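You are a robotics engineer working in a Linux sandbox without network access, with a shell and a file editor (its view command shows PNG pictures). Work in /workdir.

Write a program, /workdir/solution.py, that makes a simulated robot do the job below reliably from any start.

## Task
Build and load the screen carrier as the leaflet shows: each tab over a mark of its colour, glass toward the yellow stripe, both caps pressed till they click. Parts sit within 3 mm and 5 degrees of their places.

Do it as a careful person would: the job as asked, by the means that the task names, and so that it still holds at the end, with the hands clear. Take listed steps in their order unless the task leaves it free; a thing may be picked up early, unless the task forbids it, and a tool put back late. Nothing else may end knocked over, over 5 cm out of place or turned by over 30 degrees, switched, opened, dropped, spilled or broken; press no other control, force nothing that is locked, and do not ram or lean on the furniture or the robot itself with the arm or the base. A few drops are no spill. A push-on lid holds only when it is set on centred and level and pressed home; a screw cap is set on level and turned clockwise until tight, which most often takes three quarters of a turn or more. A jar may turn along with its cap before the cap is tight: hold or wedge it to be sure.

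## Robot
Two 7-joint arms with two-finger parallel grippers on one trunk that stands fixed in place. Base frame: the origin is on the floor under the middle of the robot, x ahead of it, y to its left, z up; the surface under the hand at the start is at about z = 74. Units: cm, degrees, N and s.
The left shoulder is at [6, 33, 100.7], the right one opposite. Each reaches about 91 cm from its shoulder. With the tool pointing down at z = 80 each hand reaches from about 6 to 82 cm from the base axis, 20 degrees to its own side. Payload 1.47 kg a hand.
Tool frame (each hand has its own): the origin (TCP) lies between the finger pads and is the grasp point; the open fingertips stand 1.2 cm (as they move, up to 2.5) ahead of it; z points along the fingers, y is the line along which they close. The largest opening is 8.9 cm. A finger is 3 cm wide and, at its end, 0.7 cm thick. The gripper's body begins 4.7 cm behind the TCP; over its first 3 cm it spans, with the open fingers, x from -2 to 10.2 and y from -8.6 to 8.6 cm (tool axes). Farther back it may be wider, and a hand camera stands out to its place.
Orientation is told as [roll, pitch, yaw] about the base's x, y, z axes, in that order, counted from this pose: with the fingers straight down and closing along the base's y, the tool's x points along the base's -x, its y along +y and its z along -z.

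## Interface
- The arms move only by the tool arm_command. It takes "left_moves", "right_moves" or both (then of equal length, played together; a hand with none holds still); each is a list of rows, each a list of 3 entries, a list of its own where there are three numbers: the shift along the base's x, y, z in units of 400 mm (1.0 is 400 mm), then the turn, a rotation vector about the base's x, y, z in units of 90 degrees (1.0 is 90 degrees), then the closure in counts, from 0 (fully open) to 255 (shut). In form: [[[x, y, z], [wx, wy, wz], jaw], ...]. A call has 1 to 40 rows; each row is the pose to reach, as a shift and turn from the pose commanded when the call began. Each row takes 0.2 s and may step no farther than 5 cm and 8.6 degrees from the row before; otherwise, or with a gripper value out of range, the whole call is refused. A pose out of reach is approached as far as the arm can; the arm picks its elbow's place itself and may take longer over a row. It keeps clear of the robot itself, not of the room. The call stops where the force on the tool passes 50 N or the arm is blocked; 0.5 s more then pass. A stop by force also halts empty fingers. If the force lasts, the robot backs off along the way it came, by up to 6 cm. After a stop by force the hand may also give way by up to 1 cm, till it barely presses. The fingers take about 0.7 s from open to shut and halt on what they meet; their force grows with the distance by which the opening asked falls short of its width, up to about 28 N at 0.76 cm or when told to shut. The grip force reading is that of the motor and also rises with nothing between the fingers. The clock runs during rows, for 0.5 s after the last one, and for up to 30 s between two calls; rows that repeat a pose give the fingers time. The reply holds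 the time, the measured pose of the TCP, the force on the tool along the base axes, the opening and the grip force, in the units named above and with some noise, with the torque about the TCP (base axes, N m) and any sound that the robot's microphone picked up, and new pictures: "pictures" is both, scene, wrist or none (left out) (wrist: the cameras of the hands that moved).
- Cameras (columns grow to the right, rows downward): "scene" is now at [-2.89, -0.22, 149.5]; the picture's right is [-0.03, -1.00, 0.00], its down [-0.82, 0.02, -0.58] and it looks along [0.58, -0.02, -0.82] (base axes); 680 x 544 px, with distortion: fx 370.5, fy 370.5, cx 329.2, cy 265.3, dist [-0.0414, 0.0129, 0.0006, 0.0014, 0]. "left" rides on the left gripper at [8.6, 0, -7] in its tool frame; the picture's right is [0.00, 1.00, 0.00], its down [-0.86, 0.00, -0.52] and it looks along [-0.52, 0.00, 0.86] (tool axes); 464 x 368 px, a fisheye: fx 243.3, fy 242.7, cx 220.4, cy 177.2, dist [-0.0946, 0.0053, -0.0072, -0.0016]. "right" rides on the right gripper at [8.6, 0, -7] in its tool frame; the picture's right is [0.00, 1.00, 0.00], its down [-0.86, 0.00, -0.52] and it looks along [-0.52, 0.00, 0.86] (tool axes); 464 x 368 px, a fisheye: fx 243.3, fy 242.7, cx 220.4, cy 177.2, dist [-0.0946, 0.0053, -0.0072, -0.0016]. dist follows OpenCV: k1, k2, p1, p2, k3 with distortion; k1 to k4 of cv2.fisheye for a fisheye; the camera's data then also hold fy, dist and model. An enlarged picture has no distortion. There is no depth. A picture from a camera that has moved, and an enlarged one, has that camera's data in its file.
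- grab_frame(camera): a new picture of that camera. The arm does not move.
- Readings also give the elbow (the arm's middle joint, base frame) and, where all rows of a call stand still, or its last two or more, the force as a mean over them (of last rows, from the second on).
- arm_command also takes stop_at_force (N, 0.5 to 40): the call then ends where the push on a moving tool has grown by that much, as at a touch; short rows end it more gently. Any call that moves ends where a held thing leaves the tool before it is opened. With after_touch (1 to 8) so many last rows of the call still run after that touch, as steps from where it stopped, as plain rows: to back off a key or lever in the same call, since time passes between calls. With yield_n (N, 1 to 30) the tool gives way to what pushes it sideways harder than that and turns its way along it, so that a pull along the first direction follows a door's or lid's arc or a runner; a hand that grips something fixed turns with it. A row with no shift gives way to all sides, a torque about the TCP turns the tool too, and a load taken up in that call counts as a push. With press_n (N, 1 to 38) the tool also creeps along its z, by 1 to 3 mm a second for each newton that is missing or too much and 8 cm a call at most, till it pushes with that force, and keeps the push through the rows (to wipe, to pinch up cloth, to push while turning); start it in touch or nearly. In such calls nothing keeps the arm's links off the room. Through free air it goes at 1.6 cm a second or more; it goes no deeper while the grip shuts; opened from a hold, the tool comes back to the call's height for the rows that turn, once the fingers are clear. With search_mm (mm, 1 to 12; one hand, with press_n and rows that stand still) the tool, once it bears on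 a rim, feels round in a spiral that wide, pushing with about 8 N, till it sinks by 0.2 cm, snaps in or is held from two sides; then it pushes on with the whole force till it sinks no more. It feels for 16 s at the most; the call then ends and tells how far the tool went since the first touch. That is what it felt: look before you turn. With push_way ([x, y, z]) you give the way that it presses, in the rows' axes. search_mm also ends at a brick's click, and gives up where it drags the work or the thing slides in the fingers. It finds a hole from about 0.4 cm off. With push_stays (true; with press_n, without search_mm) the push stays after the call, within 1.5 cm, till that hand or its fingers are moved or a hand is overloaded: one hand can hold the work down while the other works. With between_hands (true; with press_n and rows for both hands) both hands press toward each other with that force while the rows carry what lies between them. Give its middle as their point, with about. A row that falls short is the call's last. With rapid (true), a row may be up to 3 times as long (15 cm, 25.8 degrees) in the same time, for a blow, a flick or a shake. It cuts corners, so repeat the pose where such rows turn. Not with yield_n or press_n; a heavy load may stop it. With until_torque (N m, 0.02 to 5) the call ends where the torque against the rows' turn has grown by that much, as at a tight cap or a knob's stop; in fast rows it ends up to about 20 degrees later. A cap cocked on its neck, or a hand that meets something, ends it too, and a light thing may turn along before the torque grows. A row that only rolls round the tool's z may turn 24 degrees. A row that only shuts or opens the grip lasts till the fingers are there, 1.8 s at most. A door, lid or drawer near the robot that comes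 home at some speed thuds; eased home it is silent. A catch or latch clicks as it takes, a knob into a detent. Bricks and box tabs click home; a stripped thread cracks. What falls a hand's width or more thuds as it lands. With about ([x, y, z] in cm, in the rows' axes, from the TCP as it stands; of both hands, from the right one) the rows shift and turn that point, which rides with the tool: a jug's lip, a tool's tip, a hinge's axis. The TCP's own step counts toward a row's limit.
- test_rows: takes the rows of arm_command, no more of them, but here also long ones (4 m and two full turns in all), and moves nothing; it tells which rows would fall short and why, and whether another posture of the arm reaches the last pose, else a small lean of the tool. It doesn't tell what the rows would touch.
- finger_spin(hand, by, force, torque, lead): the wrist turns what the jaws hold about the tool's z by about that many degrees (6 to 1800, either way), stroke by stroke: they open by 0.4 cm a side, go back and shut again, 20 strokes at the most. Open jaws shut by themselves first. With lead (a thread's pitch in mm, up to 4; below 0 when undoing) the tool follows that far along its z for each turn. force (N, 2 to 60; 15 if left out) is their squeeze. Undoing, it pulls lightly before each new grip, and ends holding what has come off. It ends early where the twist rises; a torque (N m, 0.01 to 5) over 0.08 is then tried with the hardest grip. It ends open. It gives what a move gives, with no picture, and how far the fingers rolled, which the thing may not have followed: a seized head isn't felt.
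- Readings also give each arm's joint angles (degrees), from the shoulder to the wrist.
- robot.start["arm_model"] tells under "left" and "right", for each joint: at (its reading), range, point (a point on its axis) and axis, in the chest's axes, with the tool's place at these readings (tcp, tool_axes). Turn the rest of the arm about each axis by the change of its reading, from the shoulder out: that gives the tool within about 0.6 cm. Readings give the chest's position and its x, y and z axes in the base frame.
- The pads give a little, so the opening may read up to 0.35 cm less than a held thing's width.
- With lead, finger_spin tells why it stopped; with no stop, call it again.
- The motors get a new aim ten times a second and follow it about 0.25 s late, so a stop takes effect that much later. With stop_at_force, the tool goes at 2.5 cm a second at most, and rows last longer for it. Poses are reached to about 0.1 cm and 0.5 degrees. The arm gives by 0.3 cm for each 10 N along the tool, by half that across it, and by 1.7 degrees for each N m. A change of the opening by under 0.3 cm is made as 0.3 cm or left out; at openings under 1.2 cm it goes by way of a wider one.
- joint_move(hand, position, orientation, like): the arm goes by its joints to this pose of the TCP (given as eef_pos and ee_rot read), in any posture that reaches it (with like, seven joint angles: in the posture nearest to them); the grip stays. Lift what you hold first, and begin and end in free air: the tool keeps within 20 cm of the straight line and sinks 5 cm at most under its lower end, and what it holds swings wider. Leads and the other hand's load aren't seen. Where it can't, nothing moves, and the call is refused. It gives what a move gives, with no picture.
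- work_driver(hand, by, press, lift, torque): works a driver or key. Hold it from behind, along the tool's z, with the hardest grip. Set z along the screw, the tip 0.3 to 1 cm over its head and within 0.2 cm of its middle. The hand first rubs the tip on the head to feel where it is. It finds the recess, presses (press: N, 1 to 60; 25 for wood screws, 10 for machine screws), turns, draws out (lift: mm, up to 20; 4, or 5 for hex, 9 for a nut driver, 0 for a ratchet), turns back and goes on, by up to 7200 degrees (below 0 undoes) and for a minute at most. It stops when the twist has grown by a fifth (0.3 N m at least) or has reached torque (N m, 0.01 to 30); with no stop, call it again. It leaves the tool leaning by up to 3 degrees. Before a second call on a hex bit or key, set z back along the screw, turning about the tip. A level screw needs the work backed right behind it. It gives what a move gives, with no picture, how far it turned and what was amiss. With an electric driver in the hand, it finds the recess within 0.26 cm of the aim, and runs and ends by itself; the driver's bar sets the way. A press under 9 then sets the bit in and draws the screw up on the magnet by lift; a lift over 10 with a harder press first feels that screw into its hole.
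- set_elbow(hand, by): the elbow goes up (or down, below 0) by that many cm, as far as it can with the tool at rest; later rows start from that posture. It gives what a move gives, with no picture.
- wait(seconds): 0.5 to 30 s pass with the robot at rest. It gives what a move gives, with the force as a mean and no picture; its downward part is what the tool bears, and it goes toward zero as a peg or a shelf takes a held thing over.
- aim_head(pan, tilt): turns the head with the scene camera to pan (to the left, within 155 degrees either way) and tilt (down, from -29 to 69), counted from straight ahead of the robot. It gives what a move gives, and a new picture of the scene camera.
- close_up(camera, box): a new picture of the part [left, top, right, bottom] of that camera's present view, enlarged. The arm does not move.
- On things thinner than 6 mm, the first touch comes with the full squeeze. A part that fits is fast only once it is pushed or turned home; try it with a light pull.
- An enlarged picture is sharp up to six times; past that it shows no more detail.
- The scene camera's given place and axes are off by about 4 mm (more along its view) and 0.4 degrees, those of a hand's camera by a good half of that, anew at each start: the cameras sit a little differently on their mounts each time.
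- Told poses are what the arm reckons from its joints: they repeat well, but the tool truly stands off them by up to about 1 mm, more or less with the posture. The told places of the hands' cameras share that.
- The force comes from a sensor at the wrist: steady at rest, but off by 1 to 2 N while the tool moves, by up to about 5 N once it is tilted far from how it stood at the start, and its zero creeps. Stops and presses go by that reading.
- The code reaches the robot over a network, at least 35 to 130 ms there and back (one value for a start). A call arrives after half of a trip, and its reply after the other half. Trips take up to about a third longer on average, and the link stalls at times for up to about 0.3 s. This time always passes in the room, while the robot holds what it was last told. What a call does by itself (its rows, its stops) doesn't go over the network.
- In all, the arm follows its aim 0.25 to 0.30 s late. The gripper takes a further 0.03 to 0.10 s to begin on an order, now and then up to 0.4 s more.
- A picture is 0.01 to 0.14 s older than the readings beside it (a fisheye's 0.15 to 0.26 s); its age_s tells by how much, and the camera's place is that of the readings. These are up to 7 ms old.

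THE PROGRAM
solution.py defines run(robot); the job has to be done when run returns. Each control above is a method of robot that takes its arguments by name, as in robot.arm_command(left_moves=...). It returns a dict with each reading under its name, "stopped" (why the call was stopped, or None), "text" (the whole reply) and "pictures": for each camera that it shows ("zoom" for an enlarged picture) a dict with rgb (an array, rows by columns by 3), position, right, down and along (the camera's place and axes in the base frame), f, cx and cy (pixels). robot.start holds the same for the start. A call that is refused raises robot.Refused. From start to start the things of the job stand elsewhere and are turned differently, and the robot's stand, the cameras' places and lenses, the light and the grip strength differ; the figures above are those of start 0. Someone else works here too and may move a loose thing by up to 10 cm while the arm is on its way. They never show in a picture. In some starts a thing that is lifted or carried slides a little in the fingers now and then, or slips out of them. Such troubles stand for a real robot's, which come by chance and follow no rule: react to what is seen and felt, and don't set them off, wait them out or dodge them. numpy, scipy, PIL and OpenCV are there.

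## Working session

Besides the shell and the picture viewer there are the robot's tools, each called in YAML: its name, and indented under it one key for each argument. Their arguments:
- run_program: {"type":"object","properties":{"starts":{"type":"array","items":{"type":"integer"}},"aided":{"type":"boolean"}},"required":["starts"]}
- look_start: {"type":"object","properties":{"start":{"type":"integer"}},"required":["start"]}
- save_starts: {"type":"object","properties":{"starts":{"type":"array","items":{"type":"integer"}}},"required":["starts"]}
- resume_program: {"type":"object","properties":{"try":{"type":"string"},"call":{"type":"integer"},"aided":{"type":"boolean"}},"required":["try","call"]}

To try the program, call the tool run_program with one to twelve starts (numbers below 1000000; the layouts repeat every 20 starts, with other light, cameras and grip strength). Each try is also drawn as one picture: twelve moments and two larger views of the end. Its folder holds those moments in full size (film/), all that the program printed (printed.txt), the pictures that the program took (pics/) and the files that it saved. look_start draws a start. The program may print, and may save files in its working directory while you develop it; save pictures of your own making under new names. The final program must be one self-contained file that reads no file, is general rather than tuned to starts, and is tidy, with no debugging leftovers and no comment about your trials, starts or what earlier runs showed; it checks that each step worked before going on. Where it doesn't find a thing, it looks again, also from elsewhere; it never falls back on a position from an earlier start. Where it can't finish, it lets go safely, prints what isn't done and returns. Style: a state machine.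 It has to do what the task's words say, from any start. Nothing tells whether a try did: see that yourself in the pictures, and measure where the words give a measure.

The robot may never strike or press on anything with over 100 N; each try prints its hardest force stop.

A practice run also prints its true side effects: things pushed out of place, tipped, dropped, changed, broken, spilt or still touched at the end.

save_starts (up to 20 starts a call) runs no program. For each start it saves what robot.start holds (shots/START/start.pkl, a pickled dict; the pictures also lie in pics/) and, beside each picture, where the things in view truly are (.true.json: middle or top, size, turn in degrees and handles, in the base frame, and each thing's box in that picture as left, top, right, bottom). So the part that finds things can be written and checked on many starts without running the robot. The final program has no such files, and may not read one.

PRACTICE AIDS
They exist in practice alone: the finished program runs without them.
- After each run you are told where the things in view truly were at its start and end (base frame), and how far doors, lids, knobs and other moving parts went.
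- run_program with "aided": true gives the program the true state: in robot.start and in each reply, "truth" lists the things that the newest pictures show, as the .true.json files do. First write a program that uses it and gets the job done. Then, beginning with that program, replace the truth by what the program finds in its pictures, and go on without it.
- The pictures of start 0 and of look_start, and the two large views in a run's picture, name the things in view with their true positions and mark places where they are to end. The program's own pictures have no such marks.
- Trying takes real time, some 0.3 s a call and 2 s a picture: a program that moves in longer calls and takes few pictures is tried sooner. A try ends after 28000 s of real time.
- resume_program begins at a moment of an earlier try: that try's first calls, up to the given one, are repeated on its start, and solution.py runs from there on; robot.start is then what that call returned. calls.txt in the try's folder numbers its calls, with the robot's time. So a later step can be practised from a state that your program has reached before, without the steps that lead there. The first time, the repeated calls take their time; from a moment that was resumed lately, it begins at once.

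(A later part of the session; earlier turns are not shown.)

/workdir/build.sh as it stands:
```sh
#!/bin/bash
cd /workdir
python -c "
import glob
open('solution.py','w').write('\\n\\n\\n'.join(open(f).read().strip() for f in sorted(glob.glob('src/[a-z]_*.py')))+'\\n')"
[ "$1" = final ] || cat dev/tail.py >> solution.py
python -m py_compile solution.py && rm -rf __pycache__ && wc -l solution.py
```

run_program:
  starts: [2007,2010,2011,2012,2013,2014,2015,2016,2017,2018,2019,2022]

```text
start 2007: the program ran to its end; ended at 595 s after 309 calls; force stops 0; side effects: none; picture: runs/074_start2007/film.png
truly, at the start (base frame, cm): carrier base middle [60.4, 9.3, 74.8], turned -2.0 degrees; ribbed side panel middle [62.9, 37.5, 77.8], turned -81.0 degrees; notched cross rail middle [64.1, 30.4, 77.3], turned 9.0 degrees; ribbed side panel middle [63.6, 33.8, 77.8], turned -81.0 degrees; notched cross rail middle [64.8, 26.6, 77.3], turned 9.0 degrees; keeper bar middle [73.9, 52.0, 74.5], turned 61.0 degrees; green-tabbed screen middle [72.6, -14.6, 78.9], turned -91.0 degrees; green-tabbed screen middle [63.9, -14.4, 78.9], turned -91.0 degrees; green-tabbed screen middle [78.4, -14.7, 78.9], turned 89.0 degrees; purple-tabbed screen middle [61.0, -14.4, 79.0], turned -91.0 degrees; purple-tabbed screen middle [69.7, -14.6, 79.0], turned 89.0 degrees; red-tabbed screen middle [66.8, -14.5, 79.1], turned -91.0 degrees; red-tabbed screen middle [75.5, -14.7, 79.1], turned -91.0 degrees; locking cap middle [80.3, -28.7, 74.8], turned -55.0 degrees; slotted panel holder middle [63.8, 32.2, 74.7], turned -81.0 degrees; slotted screen holder middle [69.7, -14.6, 75.1], turned -91.0 degrees
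truly, at the end (base frame, cm): carrier base middle [60.4, 9.2, 74.8], turned -2.0 degrees; ribbed side panel middle [52.1, 9.5, 77.9], turned -2.0 degrees; notched cross rail middle [60.2, -0.1, 82.6], turned -2.0 degrees; ribbed side panel middle [68.8, 9.0, 77.9], turned 178.0 degrees; notched cross rail middle [60.8, 18.7, 82.6], turned -2.0 degrees; keeper bar middle [60.4, 9.3, 83.7], turned 178.0 degrees; green-tabbed screen middle [60.3, 4.5, 79.9], turned -2.0 degrees; green-tabbed screen middle [60.4, 6.9, 79.9], turned -2.0 degrees; green-tabbed screen middle [60.2, 2.1, 79.9], turned -2.0 degrees; purple-tabbed screen middle [60.5, 11.7, 80.0], turned -2.0 degrees; purple-tabbed screen middle [60.5, 9.3, 80.0], turned -2.0 degrees; red-tabbed screen middle [60.7, 16.5, 80.1], turned -2.0 degrees; red-tabbed screen middle [60.6, 14.1, 80.1], turned -2.0 degrees; locking cap middle [60.2, -0.1, 85.1], turned 172.0 degrees; locking cap middle [60.8, 18.7, 85.1], turned 1.0 degrees
The carrier is built and loaded.

start 2010: the program ran to its end; ended at 625 s after 345 calls; force stops 0; side effects: none; picture: runs/074_start2010/film.png
truly, at the start (base frame, cm): carrier base middle [68.7, 2.7, 74.8], turned -83.0 degrees; ribbed side panel middle [70.4, 29.5, 77.8], turned -91.0 degrees; notched cross rail middle [70.2, 22.2, 77.3], turned -1.0 degrees; ribbed side panel middle [70.3, 25.7, 77.8], turned -91.0 degrees; notched cross rail middle [70.2, 18.4, 77.3], turned -1.0 degrees; keeper bar middle [64.6, 41.9, 74.5], turned 95.0 degrees; green-tabbed screen middle [73.8, -22.2, 78.9], turned -82.0 degrees; green-tabbed screen middle [65.2, -23.4, 78.9], turned -82.0 degrees; green-tabbed screen middle [79.6, -21.4, 78.9],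 turned 98.0 degrees; purple-tabbed screen middle [62.3, -23.8, 79.0], turned -82.0 degrees; purple-tabbed screen middle [70.9, -22.6, 79.0], turned 98.0 degrees; red-tabbed screen middle [68.1, -23.0, 79.1], turned -82.0 degrees; red-tabbed screen middle [76.7, -21.8, 79.1], turned -82.0 degrees; locking cap middle [53.1, -20.0, 74.8], turned -131.0 degrees; locking cap middle [64.2, -45.6, 74.8], turned 26.0 degrees; slotted screen holder middle [70.9, -22.6, 75.1], turned -82.0 degrees
truly, at the end (base frame, cm): carrier base middle [59.2, 1.7, 74.8], turned -81.0 degrees; ribbed side panel middle [57.9, 9.9, 77.9], turned -81.0 degrees; notched cross rail middle [68.5, 3.1, 82.6], turned 99.0 degrees; ribbed side panel middle [60.5, -6.6, 77.9], turned 99.0 degrees; notched cross rail middle [49.9, 0.2, 82.6], turned 99.0 degrees; keeper bar middle [59.1, 1.6, 83.7], turned -81.0 degrees; green-tabbed screen middle [54.4, 0.9, 79.9], turned -81.0 degrees; green-tabbed screen middle [56.8, 1.3, 79.9], turned -81.0 degrees; green-tabbed screen middle [52.1, 0.5, 79.9], turned -81.0 degrees; purple-tabbed screen middle [61.6, 2.0, 80.0], turned -81.0 degrees; purple-tabbed screen middle [59.2, 1.6, 80.0], turned -81.0 degrees; red-tabbed screen middle [63.9, 2.4, 80.1], turned -81.0 degrees; red-tabbed screen middle [66.3, 2.7, 80.1], turned -81.0 degrees; locking cap middle [68.5, 3.1, 85.1], turned 130.0 degrees; locking cap middle [49.9, 0.2, 85.1], turned 66.0 degrees
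The carrier is built and loaded.

start 2011: the program ran to its end; ended at 594 s after 321 calls; force stops 0; side effects: none; picture: runs/074_start2011/film.png
truly, at the start (base frame, cm): carrier base middle [65.8, -4.4, 74.8], turned -74.0 degrees; ribbed side panel middle [68.8, 23.6, 77.8], turned -88.0 degrees; notched cross rail middle [69.0, 16.3, 77.3], turned 2.0 degrees; ribbed side panel middle [68.9, 19.8, 77.8], turned -88.0 degrees; notched cross rail middle [69.2, 12.5, 77.3], turned 2.0 degrees; keeper bar middle [60.3, 41.5, 74.5], turned -137.0 degrees; green-tabbed screen middle [73.9, -30.1, 78.9], turned -92.0 degrees; green-tabbed screen middle [65.2, -29.8, 78.9], turned -92.0 degrees; green-tabbed screen middle [79.7, -30.4, 78.9], turned 88.0 degrees; purple-tabbed screen middle [62.3, -29.7, 79.0], turned -92.0 degrees; purple-tabbed screen middle [71.0, -30.0, 79.0], turned 88.0 degrees; red-tabbed screen middle [68.1, -29.9, 79.1], turned -92.0 degrees; red-tabbed screen middle [76.8, -30.3, 79.1], turned -92.0 degrees; locking cap middle [73.4, -45.0, 74.8], turned -8.0 degrees; locking cap middle [56.5, -32.9, 74.8], turned 32.0 degrees; slotted screen holder middle [71.0, -30.0, 75.1], turned -92.0 degrees
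truly, at the end (base frame, cm): carrier base middle [59.7, -6.0, 74.8], turned -73.0 degrees; ribbed side panel middle [62.2, -14.1, 77.9], turned 107.0 degrees; notched cross rail middle [68.7, -3.4, 82.6], turned -73.0 degrees; ribbed side panel middle [57.2, 1.9, 77.9], turned -73.0 degrees; notched cross rail middle [50.7, -9.0, 82.6], turned -73.0 degrees; keeper bar middle [59.7, -6.3, 83.7], turned 108.0 degrees; green-tabbed screen middle [55.1, -7.6, 79.9], turned -73.0 degrees; green-tabbed screen middle [57.3, -6.9, 79.9], turned -73.0 degrees; green-tabbed screen middle [52.8, -8.3, 79.9], turned -73.0 degrees; purple-tabbed screen middle [62.0, -5.4, 80.0], turned -73.0 degrees; purple-tabbed screen middle [59.7, -6.1, 80.0], turned -73.0 degrees; red-tabbed screen middle [64.2, -4.7, 80.1], turned -73.0 degrees; red-tabbed screen middle [66.6, -4.0, 80.1], turned -73.0 degrees; locking cap middle [50.7, -9.0, 85.1], turned 23.0 degrees; locking cap middle [68.7, -3.4, 85.1], turned -26.0 degrees
The carrier is built and loaded.

start 2012: the program ran to its end; ended at 1331 s after 547 calls; force stops 0; side effects: none; picture: runs/074_start2012/film.png
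truly, at the start (base frame, cm): carrier base middle [65.4, 11.5, 74.8], turned 171.0 degrees; ribbed side panel middle [71.5, 41.5, 77.8], turned -92.0 degrees; notched cross rail middle [71.3, 34.2, 77.3], turned -2.0 degrees; ribbed side panel middle [71.4, 37.7, 77.8], turned -92.0 degrees; notched cross rail middle [71.2, 30.4, 77.3], turned -2.0 degrees; keeper bar middle [66.1, 56.9, 74.5], turned -31.0 degrees; green-tabbed screen middle [72.0, -15.6, 78.9], turned -99.0 degrees; green-tabbed screen middle [63.4, -14.2, 78.9], turned -99.0 degrees; green-tabbed screen middle [77.7, -16.5, 78.9], turned 81.0 degrees; purple-tabbed screen middle [60.5, -13.7, 79.0], turned -99.0 degrees; purple-tabbed screen middle [69.1, -15.1, 79.0], turned 81.0 degrees; red-tabbed screen middle [66.2, -14.7, 79.1], turned -99.0 degrees; red-tabbed screen middle [74.8, -16.0, 79.1], turned -99.0 degrees; locking cap middle [87.5, -15.6, 74.8], turned 68.0 degrees; locking cap middle [66.2, -29.4, 74.8], turned 106.0 degrees; slotted panel holder middle [71.4, 36.1, 74.7], turned -92.0 degrees
truly, at the end (base frame, cm): carrier base middle [58.6, 10.3, 74.8], turned 172.0 degrees; ribbed side panel middle [50.3, 11.6, 77.9], turned -8.0 degrees; notched cross rail middle [57.2, 1.1, 82.6], turned -8.0 degrees; ribbed side panel middle [66.8, 9.2, 77.9], turned 171.0 degrees; notched cross rail middle [60.0, 19.7, 82.6], turned -8.0 degrees; keeper bar middle [58.7, 10.4, 83.7], turned -8.0 degrees; green-tabbed screen middle [59.2, 15.2, 79.9], turned 171.0 degrees; green-tabbed screen middle [59.6, 17.5, 79.9], turned 172.0 degrees; green-tabbed screen middle [58.8, 12.7, 79.9], turned 171.0 degrees; purple-tabbed screen middle [58.1, 8.0, 80.0], turned 171.0 degrees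; purple-tabbed screen middle [58.5, 10.4, 80.0], turned 171.0 degrees; red-tabbed screen middle [57.8, 5.6, 80.1], turned 171.0 degrees; red-tabbed screen middle [57.4, 3.3, 80.1], turned 171.0 degrees; locking cap middle [81.9, -12.5, 75.1], turned -19.0 degrees; locking cap middle [57.2, 1.1, 85.1], turned -51.0 degrees
Stopped because the cap is lost from sight. Not done: cap

start 2013: the program ran to its end; ended at 1233 s after 487 calls; force stops 0; side effects: none; picture: runs/074_start2013/film.png
truly, at the start (base frame, cm): carrier base middle [49.3, -4.8, 74.8], turned 179.0 degrees; ribbed side panel middle [44.8, 24.7, 77.8], turned -77.0 degrees; notched cross rail middle [46.4, 17.6, 77.3], turned 13.0 degrees; ribbed side panel middle [45.6, 21.0, 77.8], turned -77.0 degrees; notched cross rail middle [47.2, 13.9, 77.3], turned 13.0 degrees; keeper bar middle [44.4, 40.3, 74.5], turned -87.0 degrees; green-tabbed screen middle [43.2, -29.7, 78.9], turned -98.0 degrees; green-tabbed screen middle [34.6, -28.5, 78.9], turned -98.0 degrees; green-tabbed screen middle [49.0, -30.4, 78.9], turned 82.0 degrees; purple-tabbed screen middle [31.7, -28.1, 79.0], turned -98.0 degrees; purple-tabbed screen middle [40.3, -29.3, 79.0], turned 82.0 degrees; red-tabbed screen middle [37.5, -28.9, 79.1], turned -98.0 degrees; red-tabbed screen middle [46.1, -30.0, 79.1], turned -98.0 degrees; locking cap middle [66.5, -29.7, 74.8], turned -114.0 degrees; locking cap middle [46.5, -44.8, 74.8], turned -86.0 degrees; slotted screen holder middle [40.3, -29.3, 75.1], turned -98.0 degrees
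truly, at the end (base frame, cm): carrier base middle [49.3, -4.7, 74.8], turned 179.0 degrees; ribbed side panel middle [41.0, -4.6, 77.9], turned -1.0 degrees; notched cross rail middle [49.2, -14.2, 82.6], turned -1.0 degrees; ribbed side panel middle [57.7, -4.9, 77.9], turned 179.0 degrees; notched cross rail middle [49.4, 4.7, 82.6], turned -1.0 degrees; keeper bar middle [49.3, -4.7, 83.7], turned 0.0 degrees; green-tabbed screen middle [49.5, 0.0, 79.9], turned 179.0 degrees; green-tabbed screen middle [49.4, -2.4, 79.9], turned 179.0 degrees; green-tabbed screen middle [49.4, 2.5, 79.9], turned 179.0 degrees; purple-tabbed screen middle [49.4, -7.2, 80.0], turned 179.0 degrees; purple-tabbed screen middle [49.4, -4.8, 80.0], turned 179.0 degrees; red-tabbed screen middle [49.3, -9.5, 80.1], turned 179.0 degrees; red-tabbed screen middle [49.3, -11.9, 80.1], turned 179.0 degrees; locking cap middle [57.4, -37.9, 75.1], turned 3.0 degrees; locking cap middle [46.5, -44.8, 74.8], turned -86.0 degrees; slotted screen holder middle [40.3, -29.3, 75.1], turned -98.0 degrees
Stopped because the cap is lost from sight. Not done: cap, cap

start 2014: the program ran to its end; ended at 635 s after 342 calls; force stops 0; side effects: none; picture: runs/074_start2014/film.png
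truly, at the start (base frame, cm): carrier base middle [65.8, -2.2, 74.8], turned -85.0 degrees; ribbed side panel middle [66.2, 27.2, 77.8], turned -91.0 degrees; notched cross rail middle [66.0, 19.9, 77.3], turned -1.0 degrees; ribbed side panel middle [66.1, 23.4, 77.8], turned -91.0 degrees; notched cross rail middle [65.9, 16.1, 77.3], turned -1.0 degrees; keeper bar middle [59.9, 43.4, 74.5], turned -98.0 degrees; green-tabbed screen middle [68.2, -26.8, 78.9], turned -83.0 degrees; green-tabbed screen middle [59.6, -27.9, 78.9], turned -83.0 degrees; green-tabbed screen middle [74.0, -26.2, 78.9], turned 97.0 degrees; purple-tabbed screen middle [56.7, -28.2, 79.0], turned -83.0 degrees; purple-tabbed screen middle [65.3, -27.2, 79.0], turned 97.0 degrees; red-tabbed screen middle [62.5, -27.5, 79.1], turned -83.0 degrees; red-tabbed screen middle [71.1, -26.5, 79.1], turned -83.0 degrees; locking cap middle [64.8, -44.7, 74.8], turned -76.0 degrees; locking cap middle [55.7, -42.3, 74.8], turned 50.0 degrees; slotted panel holder middle [66.1, 21.8, 74.7], turned -91.0 degrees
truly, at the end (base frame, cm): carrier base middle [58.1, -2.8, 74.8], turned -83.0 degrees; ribbed side panel middle [57.0, 5.5, 77.9], turned -83.0 degrees; notched cross rail middle [67.3, -1.6, 82.6], turned 97.0 degrees; ribbed side panel middle [59.0, -11.1, 77.9], turned 97.0 degrees; notched cross rail middle [48.7, -3.9, 82.6], turned -83.0 degrees; keeper bar middle [57.9, -2.9, 83.7], turned 97.0 degrees; green-tabbed screen middle [53.2, -3.3, 79.9], turned -83.0 degrees; green-tabbed screen middle [55.6, -3.0, 79.9], turned -83.0 degrees; green-tabbed screen middle [50.8, -3.6, 79.9], turned -83.0 degrees; purple-tabbed screen middle [60.3, -2.5, 80.0], turned -83.0 degrees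; purple-tabbed screen middle [58.0, -2.7, 80.0], turned -83.0 degrees; red-tabbed screen middle [62.7, -2.2, 80.1], turned -83.0 degrees; red-tabbed screen middle [65.1, -1.9, 80.1], turned -83.0 degrees; locking cap middle [48.7, -3.9, 85.1], turned -38.0 degrees; locking cap middle [67.3, -1.6, 85.1], turned 88.0 degrees
The carrier is built and loaded.

start 2015: the program ran to its end; ended at 596 s after 299 calls; force stops 0; side effects: none; picture: runs/074_start2015/film.png
truly, at the start (base frame, cm): carrier base middle [58.6, 4.9, 74.8], turned -92.0 degrees; ribbed side panel middle [56.0, 32.0, 77.8], turned -96.0 degrees; notched cross rail middle [55.2, 24.7, 77.3], turned -6.0 degrees; ribbed side panel middle [55.5, 28.2, 77.8], turned -96.0 degrees; notched cross rail middle [54.8, 21.0, 77.3], turned -6.0 degrees; keeper bar middle [67.4, 49.2, 74.5], turned -1.0 degrees; green-tabbed screen middle [60.0, -19.4, 78.9], turned -103.0 degrees; green-tabbed screen middle [51.6, -17.4, 78.9], turned -103.0 degrees; green-tabbed screen middle [65.7, -20.7, 78.9], turned 77.0 degrees; purple-tabbed screen middle [48.8, -16.7, 79.0], turned -103.0 degrees; purple-tabbed screen middle [57.2, -18.7, 79.0], turned 77.0 degrees; red-tabbed screen middle [54.4, -18.0, 79.1], turned -103.0 degrees; red-tabbed screen middle [62.9, -20.0, 79.1], turned -103.0 degrees; locking cap middle [76.7, -27.2, 74.8], turned 138.0 degrees; locking cap middle [74.8, -35.4, 74.8], turned 163.0 degrees; slotted screen holder middle [57.2, -18.7, 75.1], turned -103.0 degrees
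truly, at the end (base frame, cm): carrier base middle [58.6, 4.9, 74.8], turned -91.0 degrees; ribbed side panel middle [58.8, 13.3, 77.9], turned -91.0 degrees; notched cross rail middle [68.1, 4.7, 82.6], turned 89.0 degrees; ribbed side panel middle [58.4, -3.4, 77.9], turned 89.0 degrees; notched cross rail middle [49.3, 5.2, 82.6], turned 89.0 degrees; keeper bar middle [58.7, 4.9, 83.7], turned -91.0 degrees; green-tabbed screen middle [53.8, 5.1, 79.9], turned -91.0 degrees; green-tabbed screen middle [56.3, 5.1, 79.9], turned -91.0 degrees; green-tabbed screen middle [51.4, 5.2, 79.9], turned -91.0 degrees; purple-tabbed screen middle [61.1, 5.0, 80.0], turned -91.0 degrees; purple-tabbed screen middle [58.7, 5.0, 80.0], turned -91.0 degrees; red-tabbed screen middle [63.4, 4.9, 80.1], turned -91.0 degrees; red-tabbed screen middle [65.8, 4.9, 80.1], turned -91.0 degrees; locking cap middle [68.1, 4.7, 85.1], turned -163.0 degrees; locking cap middle [49.3, 5.2, 85.1], turned -154.0 degrees
The carrier is built and loaded.

start 2016: the program ran to its end; ended at 730 s after 384 calls; force stops 0; side effects: none; picture: runs/074_start2016/film.png
truly, at the start (base frame, cm): carrier base middle [70.3, -6.6, 74.8], turned 93.0 degrees; ribbed side panel middle [62.5, 21.1, 77.8], turned -99.0 degrees; notched cross rail middle [61.4, 13.9, 77.3], turned -9.0 degrees; ribbed side panel middle [61.9, 17.3, 77.8], turned -99.0 degrees; notched cross rail middle [60.8, 10.1, 77.3], turned -9.0 degrees; keeper bar middle [73.6, 29.6, 74.5], turned 89.0 degrees; green-tabbed screen middle [64.0, -29.5, 78.9], turned -86.0 degrees; green-tabbed screen middle [55.3, -30.1, 78.9], turned -86.0 degrees; green-tabbed screen middle [69.7, -29.1,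 78.9], turned 94.0 degrees; purple-tabbed screen middle [52.4, -30.3, 79.0], turned -86.0 degrees; purple-tabbed screen middle [61.1, -29.7, 79.0], turned 94.0 degrees; red-tabbed screen middle [58.2, -29.9, 79.1], turned -86.0 degrees; red-tabbed screen middle [66.9, -29.3, 79.1], turned -86.0 degrees; locking cap middle [70.9, -44.6, 74.8], turned 162.0 degrees; locking cap middle [91.6, -39.2, 74.8], turned 37.0 degrees; slotted panel holder middle [61.7, 15.8, 74.7], turned -99.0 degrees
truly, at the end (base frame, cm): carrier base middle [60.8, -6.9, 74.8], turned 95.0 degrees; ribbed side panel middle [61.6, -15.1, 77.9], turned 95.0 degrees; notched cross rail middle [51.4, -7.7, 82.6], turned -85.0 degrees; ribbed side panel middle [60.2, 1.5, 77.9], turned -85.0 degrees; notched cross rail middle [70.2, -6.0, 82.6], turned 95.0 degrees; keeper bar middle [60.9, -6.8, 83.7], turned 96.0 degrees; green-tabbed screen middle [65.7, -6.4, 79.9], turned 95.0 degrees; green-tabbed screen middle [63.2, -6.6, 79.9], turned 95.0 degrees; green-tabbed screen middle [68.0, -6.2, 79.9], turned 95.0 degrees; purple-tabbed screen middle [58.5, -7.0, 80.0], turned 95.0 degrees; purple-tabbed screen middle [60.9, -6.8, 80.0], turned 95.0 degrees; red-tabbed screen middle [56.1, -7.2, 80.1], turned 95.0 degrees; red-tabbed screen middle [53.7, -7.4, 80.1], turned 95.0 degrees; locking cap middle [51.4, -7.7, 85.1], turned -54.0 degrees; locking cap middle [70.2, -6.0, 85.1], turned 82.0 degrees
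The carrier is built and loaded.

start 2017: the program ran to its end; ended at 589 s after 310 calls; force stops 0; side effects: none; picture: runs/074_start2017/film.png
truly, at the start (base frame, cm): carrier base middle [49.1, 2.0, 74.8], turned 171.0 degrees; ribbed side panel middle [53.3, 32.9, 77.8], turned -90.0 degrees; notched cross rail middle [53.3, 25.6, 77.3], turned 0.0 degrees; ribbed side panel middle [53.3, 29.1, 77.8], turned -90.0 degrees; notched cross rail middle [53.3, 21.8, 77.3], turned 0.0 degrees; keeper bar middle [50.5, 42.8, 74.5], turned -113.0 degrees; green-tabbed screen middle [55.3, -23.6, 78.9], turned -93.0 degrees; green-tabbed screen middle [46.6, -23.1, 78.9], turned -93.0 degrees; green-tabbed screen middle [61.1, -23.9, 78.9], turned 87.0 degrees; purple-tabbed screen middle [43.7, -22.9, 79.0], turned -93.0 degrees; purple-tabbed screen middle [52.4, -23.4, 79.0], turned 87.0 degrees; red-tabbed screen middle [49.5, -23.2, 79.1], turned -93.0 degrees; red-tabbed screen middle [58.2, -23.7, 79.1], turned -93.0 degrees; locking cap middle [64.4, -9.4, 74.8], turned -155.0 degrees; locking cap middle [41.4, -40.9, 74.8], turned 132.0 degrees; slotted screen holder middle [52.4, -23.4, 75.1], turned -93.0 degrees
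truly, at the end (base frame, cm): carrier base middle [49.1, 2.0, 74.8], turned 171.0 degrees; ribbed side panel middle [57.5, 0.7, 77.9], turned 171.0 degrees; notched cross rail middle [50.9, 11.3, 82.6], turned -9.0 degrees; ribbed side panel middle [41.0, 3.4, 77.9], turned -9.0 degrees; notched cross rail middle [47.8, -7.3, 82.6], turned -9.0 degrees; keeper bar middle [49.3, 2.1, 83.7], turned -9.0 degrees; green-tabbed screen middle [50.0, 6.8, 79.9], turned 171.0 degrees; green-tabbed screen middle [49.7, 4.4, 79.9], turned 171.0 degrees; green-tabbed screen middle [50.4, 9.1, 79.9], turned 171.0 degrees; purple-tabbed screen middle [48.9, -0.3, 80.0], turned 171.0 degrees; purple-tabbed screen middle [49.3, 2.0, 80.0], turned 171.0 degrees; red-tabbed screen middle [48.5, -2.7, 80.1], turned 171.0 degrees; red-tabbed screen middle [48.1, -5.1, 80.1], turned 171.0 degrees; locking cap middle [47.8, -7.3, 85.1], turned -107.0 degrees; locking cap middle [50.9, 11.3, 85.1], turned -37.0 degrees; slotted panel holder middle [53.3, 27.5, 74.7], turned -90.0 degrees
The carrier is built and loaded.

start 2018: the program ran to its end; ended at 606 s after 309 calls; force stops 0; side effects: none; picture: runs/074_start2018/film.png
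truly, at the start (base frame, cm): carrier base middle [53.8, 10.0, 74.8], turned 89.0 degrees; ribbed side panel middle [60.0, 38.5, 77.8], turned -93.0 degrees; notched cross rail middle [59.6, 31.3, 77.3], turned -3.0 degrees; ribbed side panel middle [59.8, 34.7, 77.8], turned -93.0 degrees; notched cross rail middle [59.4, 27.5, 77.3], turned -3.0 degrees; keeper bar middle [54.9, 52.6, 74.5], turned 141.0 degrees; green-tabbed screen middle [63.2, -14.3, 78.9], turned -81.0 degrees; green-tabbed screen middle [54.6, -15.7, 78.9], turned -81.0 degrees; green-tabbed screen middle [68.9, -13.5, 78.9], turned 99.0 degrees; purple-tabbed screen middle [51.7, -16.1, 79.0], turned -81.0 degrees; purple-tabbed screen middle [60.3, -14.8, 79.0], turned 99.0 degrees; red-tabbed screen middle [57.5, -15.2, 79.1], turned -81.0 degrees; red-tabbed screen middle [66.1, -13.9, 79.1], turned -81.0 degrees; locking cap middle [44.7, -9.4, 74.8], turned -151.0 degrees; locking cap middle [56.6, -39.2, 74.8], turned 140.0 degrees; slotted screen holder middle [60.3, -14.8, 75.1], turned -81.0 degrees
truly, at the end (base frame, cm): carrier base middle [53.8, 10.0, 74.8], turned 89.0 degrees; ribbed side panel middle [53.6, 1.7, 77.9], turned 89.0 degrees; notched cross rail middle [44.3, 10.2, 82.6], turned -91.0 degrees; ribbed side panel middle [54.0, 18.4, 77.9], turned -91.0 degrees; notched cross rail middle [63.2, 9.8, 82.6], turned -91.0 degrees; keeper bar middle [53.8, 10.0, 83.7], turned 89.0 degrees; green-tabbed screen middle [58.5, 9.9, 79.9], turned 89.0 degrees; green-tabbed screen middle [56.1, 10.0, 79.9], turned 88.0 degrees; green-tabbed screen middle [60.9, 9.9, 79.9], turned 89.0 degrees; purple-tabbed screen middle [51.4, 10.1, 80.0], turned 89.0 degrees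; purple-tabbed screen middle [53.8, 10.0, 80.0], turned 89.0 degrees; red-tabbed screen middle [49.0, 10.2, 80.1], turned 89.0 degrees; red-tabbed screen middle [46.6, 10.2, 80.1], turned 88.0 degrees; locking cap middle [63.2, 9.8, 85.1], turned 28.0 degrees; locking cap middle [44.3, 10.2, 85.1], turned -87.0 degrees; slotted panel holder middle [59.7, 33.2, 74.7], turned -93.0 degrees
The carrier is built and loaded.

start 2019: the program ran to its end; ended at 545 s after 303 calls; force stops 0; side effects: none; picture: runs/074_start2019/film.png
truly, at the start (base frame, cm): carrier base middle [53.8, -0.8, 74.8], turned 0.0 degrees; ribbed side panel middle [64.1, 28.9, 77.8], turned -98.0 degrees; notched cross rail middle [63.1, 21.7, 77.3], turned -8.0 degrees; ribbed side panel middle [63.6, 25.1, 77.8], turned -98.0 degrees; notched cross rail middle [62.5, 17.9, 77.3], turned -8.0 degrees; keeper bar middle [60.0, 42.3, 74.5], turned 84.0 degrees; green-tabbed screen middle [68.2, -24.1, 78.9], turned -89.0 degrees; green-tabbed screen middle [59.5, -24.3, 78.9], turned -89.0 degrees; green-tabbed screen middle [74.0, -24.0, 78.9], turned 91.0 degrees; purple-tabbed screen middle [56.6, -24.4, 79.0], turned -89.0 degrees; purple-tabbed screen middle [65.3, -24.2, 79.0], turned 91.0 degrees; red-tabbed screen middle [62.4, -24.3, 79.1], turned -89.0 degrees; red-tabbed screen middle [71.1, -24.1, 79.1], turned -89.0 degrees; locking cap middle [69.5, -42.7, 74.8], turned -49.0 degrees; locking cap middle [50.3, -37.2, 74.8], turned 39.0 degrees; slotted screen holder middle [65.3, -24.2, 75.1], turned -89.0 degrees
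truly, at the end (base frame, cm): carrier base middle [53.8, -0.8, 74.8], turned 0.0 degrees; ribbed side panel middle [45.5, -0.7, 77.9], turned 0.0 degrees; notched cross rail middle [53.8, -10.2, 82.6], turned 0.0 degrees; ribbed side panel middle [62.2, -0.8, 77.9], turned 180.0 degrees; notched cross rail middle [53.9, 8.7, 82.6], turned 0.0 degrees; keeper bar middle [54.0, -0.8, 83.7], turned 0.0 degrees; green-tabbed screen middle [53.8, -5.6, 79.9], turned 0.0 degrees; green-tabbed screen middle [53.8, -3.1, 79.9], turned 0.0 degrees; green-tabbed screen middle [53.8, -8.0, 79.9], turned 0.0 degrees; purple-tabbed screen middle [53.8, 1.7, 80.0], turned 0.0 degrees; purple-tabbed screen middle [53.8, -0.7, 80.0], turned 0.0 degrees; red-tabbed screen middle [53.9, 4.1, 80.1], turned 0.0 degrees; red-tabbed screen middle [53.9, 6.4, 80.1], turned 0.0 degrees; locking cap middle [53.9, 8.7, 85.1], turned -5.0 degrees; locking cap middle [53.8, -10.2, 85.1], turned -113.0 degrees
The carrier is built and loaded.

start 2022: the program ran to its end; ended at 572 s after 322 calls; force stops 0; side effects: none; picture: runs/074_start2022/film.png
truly, at the start (base frame, cm): carrier base middle [58.1, 4.1, 74.8], turned 91.0 degrees; ribbed side panel middle [64.3, 36.2, 77.8], turned -92.0 degrees; notched cross rail middle [64.1, 29.0, 77.3], turned -2.0 degrees; ribbed side panel middle [64.2, 32.4, 77.8], turned -92.0 degrees; notched cross rail middle [64.0, 25.2, 77.3], turned -2.0 degrees; keeper bar middle [74.9, 54.3, 74.5], turned -49.0 degrees; green-tabbed screen middle [62.7, -18.0, 78.9], turned -91.0 degrees; green-tabbed screen middle [54.0, -17.8, 78.9], turned -91.0 degrees; green-tabbed screen middle [68.5, -18.2, 78.9], turned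 89.0 degrees; purple-tabbed screen middle [51.1, -17.8, 79.0], turned -91.0 degrees; purple-tabbed screen middle [59.8, -18.0, 79.0], turned 89.0 degrees; red-tabbed screen middle [56.9, -17.9, 79.1], turned -91.0 degrees; red-tabbed screen middle [65.6, -18.1, 79.1], turned -91.0 degrees; locking cap middle [48.0, -32.6, 74.8], turned -67.0 degrees; locking cap middle [77.2, -17.8, 74.8], turned 41.0 degrees; slotted screen holder middle [59.8, -18.0, 75.1], turned -91.0 degrees
truly, at the end (base frame, cm): carrier base middle [58.1, 4.0, 74.8], turned 91.0 degrees; ribbed side panel middle [58.2, -4.3, 77.9], turned 91.0 degrees; notched cross rail middle [67.5, 4.2, 82.6], turned -89.0 degrees; ribbed side panel middle [58.0, 12.4, 77.9], turned -89.0 degrees; notched cross rail middle [48.7, 3.9, 82.6], turned -89.0 degrees; keeper bar middle [58.1, 4.0, 83.7], turned -89.0 degrees; green-tabbed screen middle [62.8, 4.1, 79.9], turned 91.0 degrees; green-tabbed screen middle [60.5, 4.1, 79.9], turned 91.0 degrees; green-tabbed screen middle [65.2, 4.2, 79.9], turned 91.0 degrees; purple-tabbed screen middle [55.6, 4.0, 80.0], turned 91.0 degrees; purple-tabbed screen middle [58.1, 4.0, 80.0], turned 91.0 degrees; red-tabbed screen middle [53.3, 4.0, 80.1], turned 91.0 degrees; red-tabbed screen middle [50.9, 3.9, 80.1], turned 91.0 degrees; locking cap middle [48.7, 3.9, 85.1], turned -121.0 degrees; locking cap middle [67.5, 4.2, 85.1], turned 81.0 degrees
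The carrier is built and loaded.
```

```bash
cd /workdir; ./build.sh; grep -n "DROPS\|drops" dev/tail.py | head
```

```text
2795 solution.py
173:# ---- injected drops
182:    _S["drops"] = list(DROP_STEPS(_S["rng"])); L("drops", _S["drops"])
187:    if self.load and len(j.bench.built) in _S["drops"] and distance(tool, self.pose) > 5:
188:        _S["drops"].remove(len(j.bench.built))
```

run_program:
  starts: [2012,2013]

```text
start 2012: the program ran to its end; ended at 844 s after 417 calls; force stops 0; side effects: none; picture: runs/075_start2012/film.png
truly, at the start (base frame, cm): carrier base middle [65.4, 11.5, 74.8], turned 171.0 degrees; ribbed side panel middle [71.5, 41.5, 77.8], turned -92.0 degrees; notched cross rail middle [71.3, 34.2, 77.3], turned -2.0 degrees; ribbed side panel middle [71.4, 37.7, 77.8], turned -92.0 degrees; notched cross rail middle [71.2, 30.4, 77.3], turned -2.0 degrees; keeper bar middle [66.1, 56.9, 74.5], turned -31.0 degrees; green-tabbed screen middle [72.0, -15.6, 78.9], turned -99.0 degrees; green-tabbed screen middle [63.4, -14.2, 78.9], turned -99.0 degrees; green-tabbed screen middle [77.7, -16.5, 78.9], turned 81.0 degrees; purple-tabbed screen middle [60.5, -13.7, 79.0], turned -99.0 degrees; purple-tabbed screen middle [69.1, -15.1, 79.0], turned 81.0 degrees; red-tabbed screen middle [66.2, -14.7, 79.1], turned -99.0 degrees; red-tabbed screen middle [74.8, -16.0, 79.1], turned -99.0 degrees; locking cap middle [87.5, -15.6, 74.8], turned 68.0 degrees; locking cap middle [66.2, -29.4, 74.8], turned 106.0 degrees; slotted panel holder middle [71.4, 36.1, 74.7], turned -92.0 degrees
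truly, at the end (base frame, cm): carrier base middle [58.7, 10.3, 74.8], turned 172.0 degrees; ribbed side panel middle [50.4, 11.6, 77.9], turned -8.0 degrees; notched cross rail middle [60.0, 19.7, 82.6], turned -8.0 degrees; ribbed side panel middle [67.0, 9.2, 77.9], turned 172.0 degrees; notched cross rail middle [57.4, 1.1, 82.6], turned -8.0 degrees; keeper bar middle [58.7, 10.5, 83.7], turned -7.0 degrees; green-tabbed screen middle [59.7, 17.5, 79.9], turned 172.0 degrees; green-tabbed screen middle [59.3, 15.1, 79.9], turned 172.0 degrees; green-tabbed screen middle [59.0, 12.7, 79.9], turned 172.0 degrees; purple-tabbed screen middle [58.3, 8.0, 80.0], turned 172.0 degrees; purple-tabbed screen middle [58.6, 10.3, 80.0], turned 172.0 degrees; red-tabbed screen middle [58.0, 5.6, 80.1], turned 172.0 degrees; red-tabbed screen middle [57.6, 3.3, 80.1], turned 172.0 degrees; locking cap middle [60.0, 19.7, 85.1], turned 162.0 degrees; locking cap middle [57.4, 1.1, 85.1], turned -40.0 degrees
The carrier is built and loaded.

start 2013: the program ran to its end; ended at 673 s after 347 calls; force stops 0; side effects: none; picture: runs/075_start2013/film.png
truly, at the start (base frame, cm): carrier base middle [49.3, -4.8, 74.8], turned 179.0 degrees; ribbed side panel middle [44.8, 24.7, 77.8], turned -77.0 degrees; notched cross rail middle [46.4, 17.6, 77.3], turned 13.0 degrees; ribbed side panel middle [45.6, 21.0, 77.8], turned -77.0 degrees; notched cross rail middle [47.2, 13.9, 77.3], turned 13.0 degrees; keeper bar middle [44.4, 40.3, 74.5], turned -87.0 degrees; green-tabbed screen middle [43.2, -29.7, 78.9], turned -98.0 degrees; green-tabbed screen middle [34.6, -28.5, 78.9], turned -98.0 degrees; green-tabbed screen middle [49.0, -30.4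, 78.9], turned 82.0 degrees; purple-tabbed screen middle [31.7, -28.1, 79.0], turned -98.0 degrees; purple-tabbed screen middle [40.3, -29.3, 79.0], turned 82.0 degrees; red-tabbed screen middle [37.5, -28.9, 79.1], turned -98.0 degrees; red-tabbed screen middle [46.1, -30.0, 79.1], turned -98.0 degrees; locking cap middle [66.5, -29.7, 74.8], turned -114.0 degrees; locking cap middle [46.5, -44.8, 74.8], turned -86.0 degrees; slotted screen holder middle [40.3, -29.3, 75.1], turned -98.0 degrees
truly, at the end (base frame, cm): carrier base middle [49.3, -4.8, 74.8], turned 179.0 degrees; ribbed side panel middle [41.0, -4.6, 77.9], turned -1.0 degrees; notched cross rail middle [49.2, -14.1, 82.6], turned -1.0 degrees; ribbed side panel middle [57.7, -4.8, 77.9], turned 179.0 degrees; notched cross rail middle [49.4, 4.7, 82.6], turned -1.0 degrees; keeper bar middle [49.4, -4.6, 83.7], turned -1.0 degrees; green-tabbed screen middle [49.5, 0.1, 79.9], turned 179.0 degrees; green-tabbed screen middle [49.5, -2.3, 79.9], turned 179.0 degrees; green-tabbed screen middle [49.5, 2.5, 79.9], turned 179.0 degrees; purple-tabbed screen middle [49.4, -7.0, 80.0], turned 179.0 degrees; purple-tabbed screen middle [49.4, -4.7, 80.0], turned 179.0 degrees; red-tabbed screen middle [49.4, -9.5, 80.1], turned 179.0 degrees; red-tabbed screen middle [49.3, -12.0, 80.1], turned 179.0 degrees; locking cap middle [49.2, -14.1, 85.1], turned 110.0 degrees; locking cap middle [49.4, 4.7, 85.1], turned -57.0 degrees; slotted screen holder middle [40.2, -29.3, 75.1], turned -98.0 degrees
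The carrier is built and loaded.
```

```bash
cd /workdir; cat dev/pic.py; head -3 runs/074_start2013/calls.txt | cut -c1-250; awk 'NR>=290' runs/074_start2013/calls.txt | cut -c1-150 | head -110
```

```text
# pic.py RUN call,call,.. [cols] [size]: pictures by call number
import sys,glob; sys.path.insert(0,'/workdir/dev')
from PIL import Image, ImageDraw
def rundir(r): return sorted(glob.glob(f'/workdir/runs/{r}*'))[0]
def picfile(run,call):
    calls=[int(l.split()[0]) for l in open(rundir(run)+'/calls.txt') if l.split()[-1] in ('grab_frame','close_up','aim_head')]
    fs=[f for f in sorted(glob.glob(f"{rundir(run)}/pics/*.png"),key=lambda f:int(f.split('/')[-1].split('_')[0])) if '/000_' not in f]
    return fs[calls.index(call)]
if __name__=='__main__':
    cols=int(sys.argv[3]) if len(sys.argv)>3 else 2; sz=int(sys.argv[4]) if len(sys.argv)>4 else 640
    items=[(x.split(':')[0],int(x.split(':')[1])) if ':' in x else (sys.argv[1],int(x)) for x in sys.argv[2].split(',')]
    ims=[Image.open(picfile(*x)).convert('RGB') for x in items]
    hh=max(int(sz*i.height/max(i.width,i.height)) for i in ims)
    W=Image.new('RGB',(cols*sz,((len(ims)+cols-1)//cols)*hh))
    for k,(x,im) in enumerate(zip(items,ims)):
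        s=sz/max(im.size); im=im.resize((int(im.width*s),int(im.height*s)),Image.LANCZOS)
        ImageDraw.Draw(im).text((3,3),str(x[1]),fill=(255,255,0)); W.paste(im,((k%cols)*sz,(k//cols)*hh))
    W.save('/workdir/view/a.png')
1 5.0 s arm_command
2 7.6 s arm_command
3 8.8 s set_elbow
290 592.3 s arm_command
291 598.6 s arm_command
292 599.8 s arm_command
293 601.6 s arm_command
294 607.6 s arm_command
295 608.6 s aim_head
296 608.7 s close_up
297 608.8 s close_up
298 608.8 s close_up
299 615.4 s arm_command
300 615.4 s grab_frame
301 621.3 s arm_command
302 621.3 s grab_frame
303 627.0 s arm_command
304 630.6 s arm_command
305 630.7 s grab_frame
306 635.0 s arm_command
307 635.0 s grab_frame
308 650.1 s arm_command
309 651.1 s aim_head
310 651.2 s close_up
311 651.2 s close_up
312 651.3 s close_up
313 657.2 s arm_command
314 657.2 s grab_frame
315 661.5 s arm_command
316 661.5 s grab_frame
317 665.6 s arm_command
318 665.7 s grab_frame
319 672.5 s arm_command
320 672.6 s grab_frame
321 696.0 s arm_command
322 697.0 s aim_head
323 697.1 s close_up
324 697.1 s close_up
325 697.2 s close_up
326 704.9 s arm_command
327 704.9 s grab_frame
328 709.2 s arm_command
329 709.2 s grab_frame
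330 715.0 s arm_command
331 718.0 s arm_command
332 718.0 s grab_frame
333 723.1 s arm_command
334 723.2 s grab_frame
335 749.2 s arm_command
336 750.2 s aim_head
337 750.3 s close_up
338 750.4 s close_up
339 750.4 s close_up
340 754.0 s set_elbow
341 759.4 s arm_command
342 759.4 s grab_frame
343 763.3 s arm_command
344 763.4 s grab_frame
345 768.3 s arm_command
346 768.3 s grab_frame
347 774.6 s arm_command
348 774.7 s grab_frame
349 799.4 s arm_command
350 800.4 s aim_head
351 800.5 s close_up
352 800.5 s close_up
353 800.6 s close_up
354 806.6 s arm_command
355 806.7 s grab_frame
356 812.6 s arm_command
357 812.7 s grab_frame
358 818.4 s arm_command
359 822.0 s arm_command
360 822.0 s grab_frame
361 826.3 s arm_command
362 826.3 s grab_frame
363 849.0 s arm_command
364 850.0 s aim_head
365 850.0 s close_up
366 850.1 s close_up
367 850.2 s close_up
368 855.9 s arm_command
369 856.0 s grab_frame
370 860.2 s arm_command
371 860.3 s grab_frame
372 864.4 s arm_command
373 864.4 s grab_frame
374 871.3 s arm_command
375 871.4 s grab_frame
376 893.1 s arm_command
377 894.2 s aim_head
378 894.2 s close_up
379 894.3 s close_up
380 894.4 s close_up
381 899.6 s arm_command
382 899.7 s grab_frame
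383 901.1 s arm_command
384 902.9 s arm_command
385 903.7 s arm_command
386 905.5 s arm_command
387 906.9 s arm_command
388 908.1 s arm_command
389 909.1 s arm_command
390 911.0 s arm_command
391 911.1 s grab_frame
392 912.5 s arm_command
393 914.3 s arm_command
394 916.1 s arm_command
395 917.3 s arm_command
396 918.5 s arm_command
397 919.5 s arm_command
398 921.4 s arm_command
399 921.5 s grab_frame
```

```bash
cd /workdir; awk 'NR>=262 && NR<=294' runs/074_start2013/calls.txt | tr '\n' ';'; echo; awk 'NR>=400' runs/074_start2013/calls.txt | sed 's/ s / /' | tr '\n' ';'; C=$(awk '$NF=="grab_frame" && $1>262 && $1<325{printf "%s,",$1}' runs/074_start2013/calls.txt); python3 dev/pic.py 074_start2013 ${C}297 4 400
```

```text
262 517.0 s arm_command;263 517.1 s grab_frame;264 518.5 s arm_command;265 520.3 s arm_command;266 522.1 s arm_command;267 523.3 s arm_command;268 524.5 s arm_command;269 527.0 s arm_command;270 531.6 s arm_command;271 532.7 s aim_head;272 532.8 s close_up;273 532.8 s close_up;274 532.9 s close_up;275 540.4 s arm_command;276 540.5 s grab_frame;277 546.4 s arm_command;278 546.4 s grab_frame;279 552.1 s arm_command;280 555.8 s arm_command;281 555.8 s grab_frame;282 560.1 s arm_command;283 560.2 s grab_frame;284 575.0 s arm_command;285 578.6 s arm_command;286 579.6 s arm_command;287 581.3 s arm_command;288 584.3 s arm_command;289 589.7 s arm_command;290 592.3 s arm_command;291 598.6 s arm_command;292 599.8 s arm_command;293 601.6 s arm_command;294 607.6 s arm_command;
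400 922.9 arm_command;401 924.7 arm_command;402 926.7 arm_command;403 927.9 arm_command;404 929.0 arm_command;405 930.0 arm_command;406 934.8 arm_command;407 935.9 aim_head;408 935.9 close_up;409 936.0 close_up;410 936.1 close_up;411 942.5 arm_command;412 942.6 grab_frame;413 948.5 arm_command;414 948.5 grab_frame;415 954.2 arm_command;416 957.8 arm_command;417 958.0 grab_frame;418 962.2 arm_command;419 962.3 grab_frame;420 977.7 arm_command;421 978.7 aim_head;422 978.8 close_up;423 978.9 close_up;424 978.9 close_up;425 986.5 arm_command;426 986.5 grab_frame;427 990.4 arm_command;428 990.4 grab_frame;429 996.7 arm_command;430 996.8 grab_frame;431 1000.7 arm_command;432 1000.7 grab_frame;433 1023.7 arm_command;434 1024.8 aim_head;435 1024.8 close_up;436 1024.9 close_up;437 1024.9 close_up;438 1032.1 arm_command;439 1032.1 grab_frame;440 1036.4 arm_command;441 1036.5 grab_frame;442 1042.2 arm_command;443 1045.2 arm_command;444 1045.2 grab_frame;445 1050.3 arm_command;446 1050.4 grab_frame;447 1075.8 arm_command;448 1076.8 aim_head;449 1076.8 close_up;450 1076.9 close_up;451 1077.0 close_up;452 1084.6 arm_command;453 1084.6 grab_frame;454 1088.5 arm_command;455 1088.8 grab_frame;456 1093.7 arm_command;457 1093.7 grab_frame;458 1100.1 arm_command;459 1100.1 grab_frame;460 1128.6 arm_command;461 1129.7 aim_head;462 1129.7 close_up;463 1129.8 close_up;464 1129.8 close_up;465 1136.1 arm_command;466 1136.2 grab_frame;467 1142.1 arm_command;468 1142.1 grab_frame;469 1147.8 arm_command;470 1151.4 arm_command;471 1151.5 grab_frame;472 1155.8 arm_command;473 1155.8 grab_frame;474 1181.7 arm_command;475 1182.7 aim_head;476 1182.8 close_up;477 1182.8 close_up;478 1182.9 close_up;479 1190.8 arm_command;480 1191.0 grab_frame;481 1195.0 arm_command;482 1195.0 grab_frame;483 1201.3 arm_command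;484 1201.4 grab_frame;485 1205.3 arm_command;486 1205.3 grab_frame;487 1232.5 arm_command;
```

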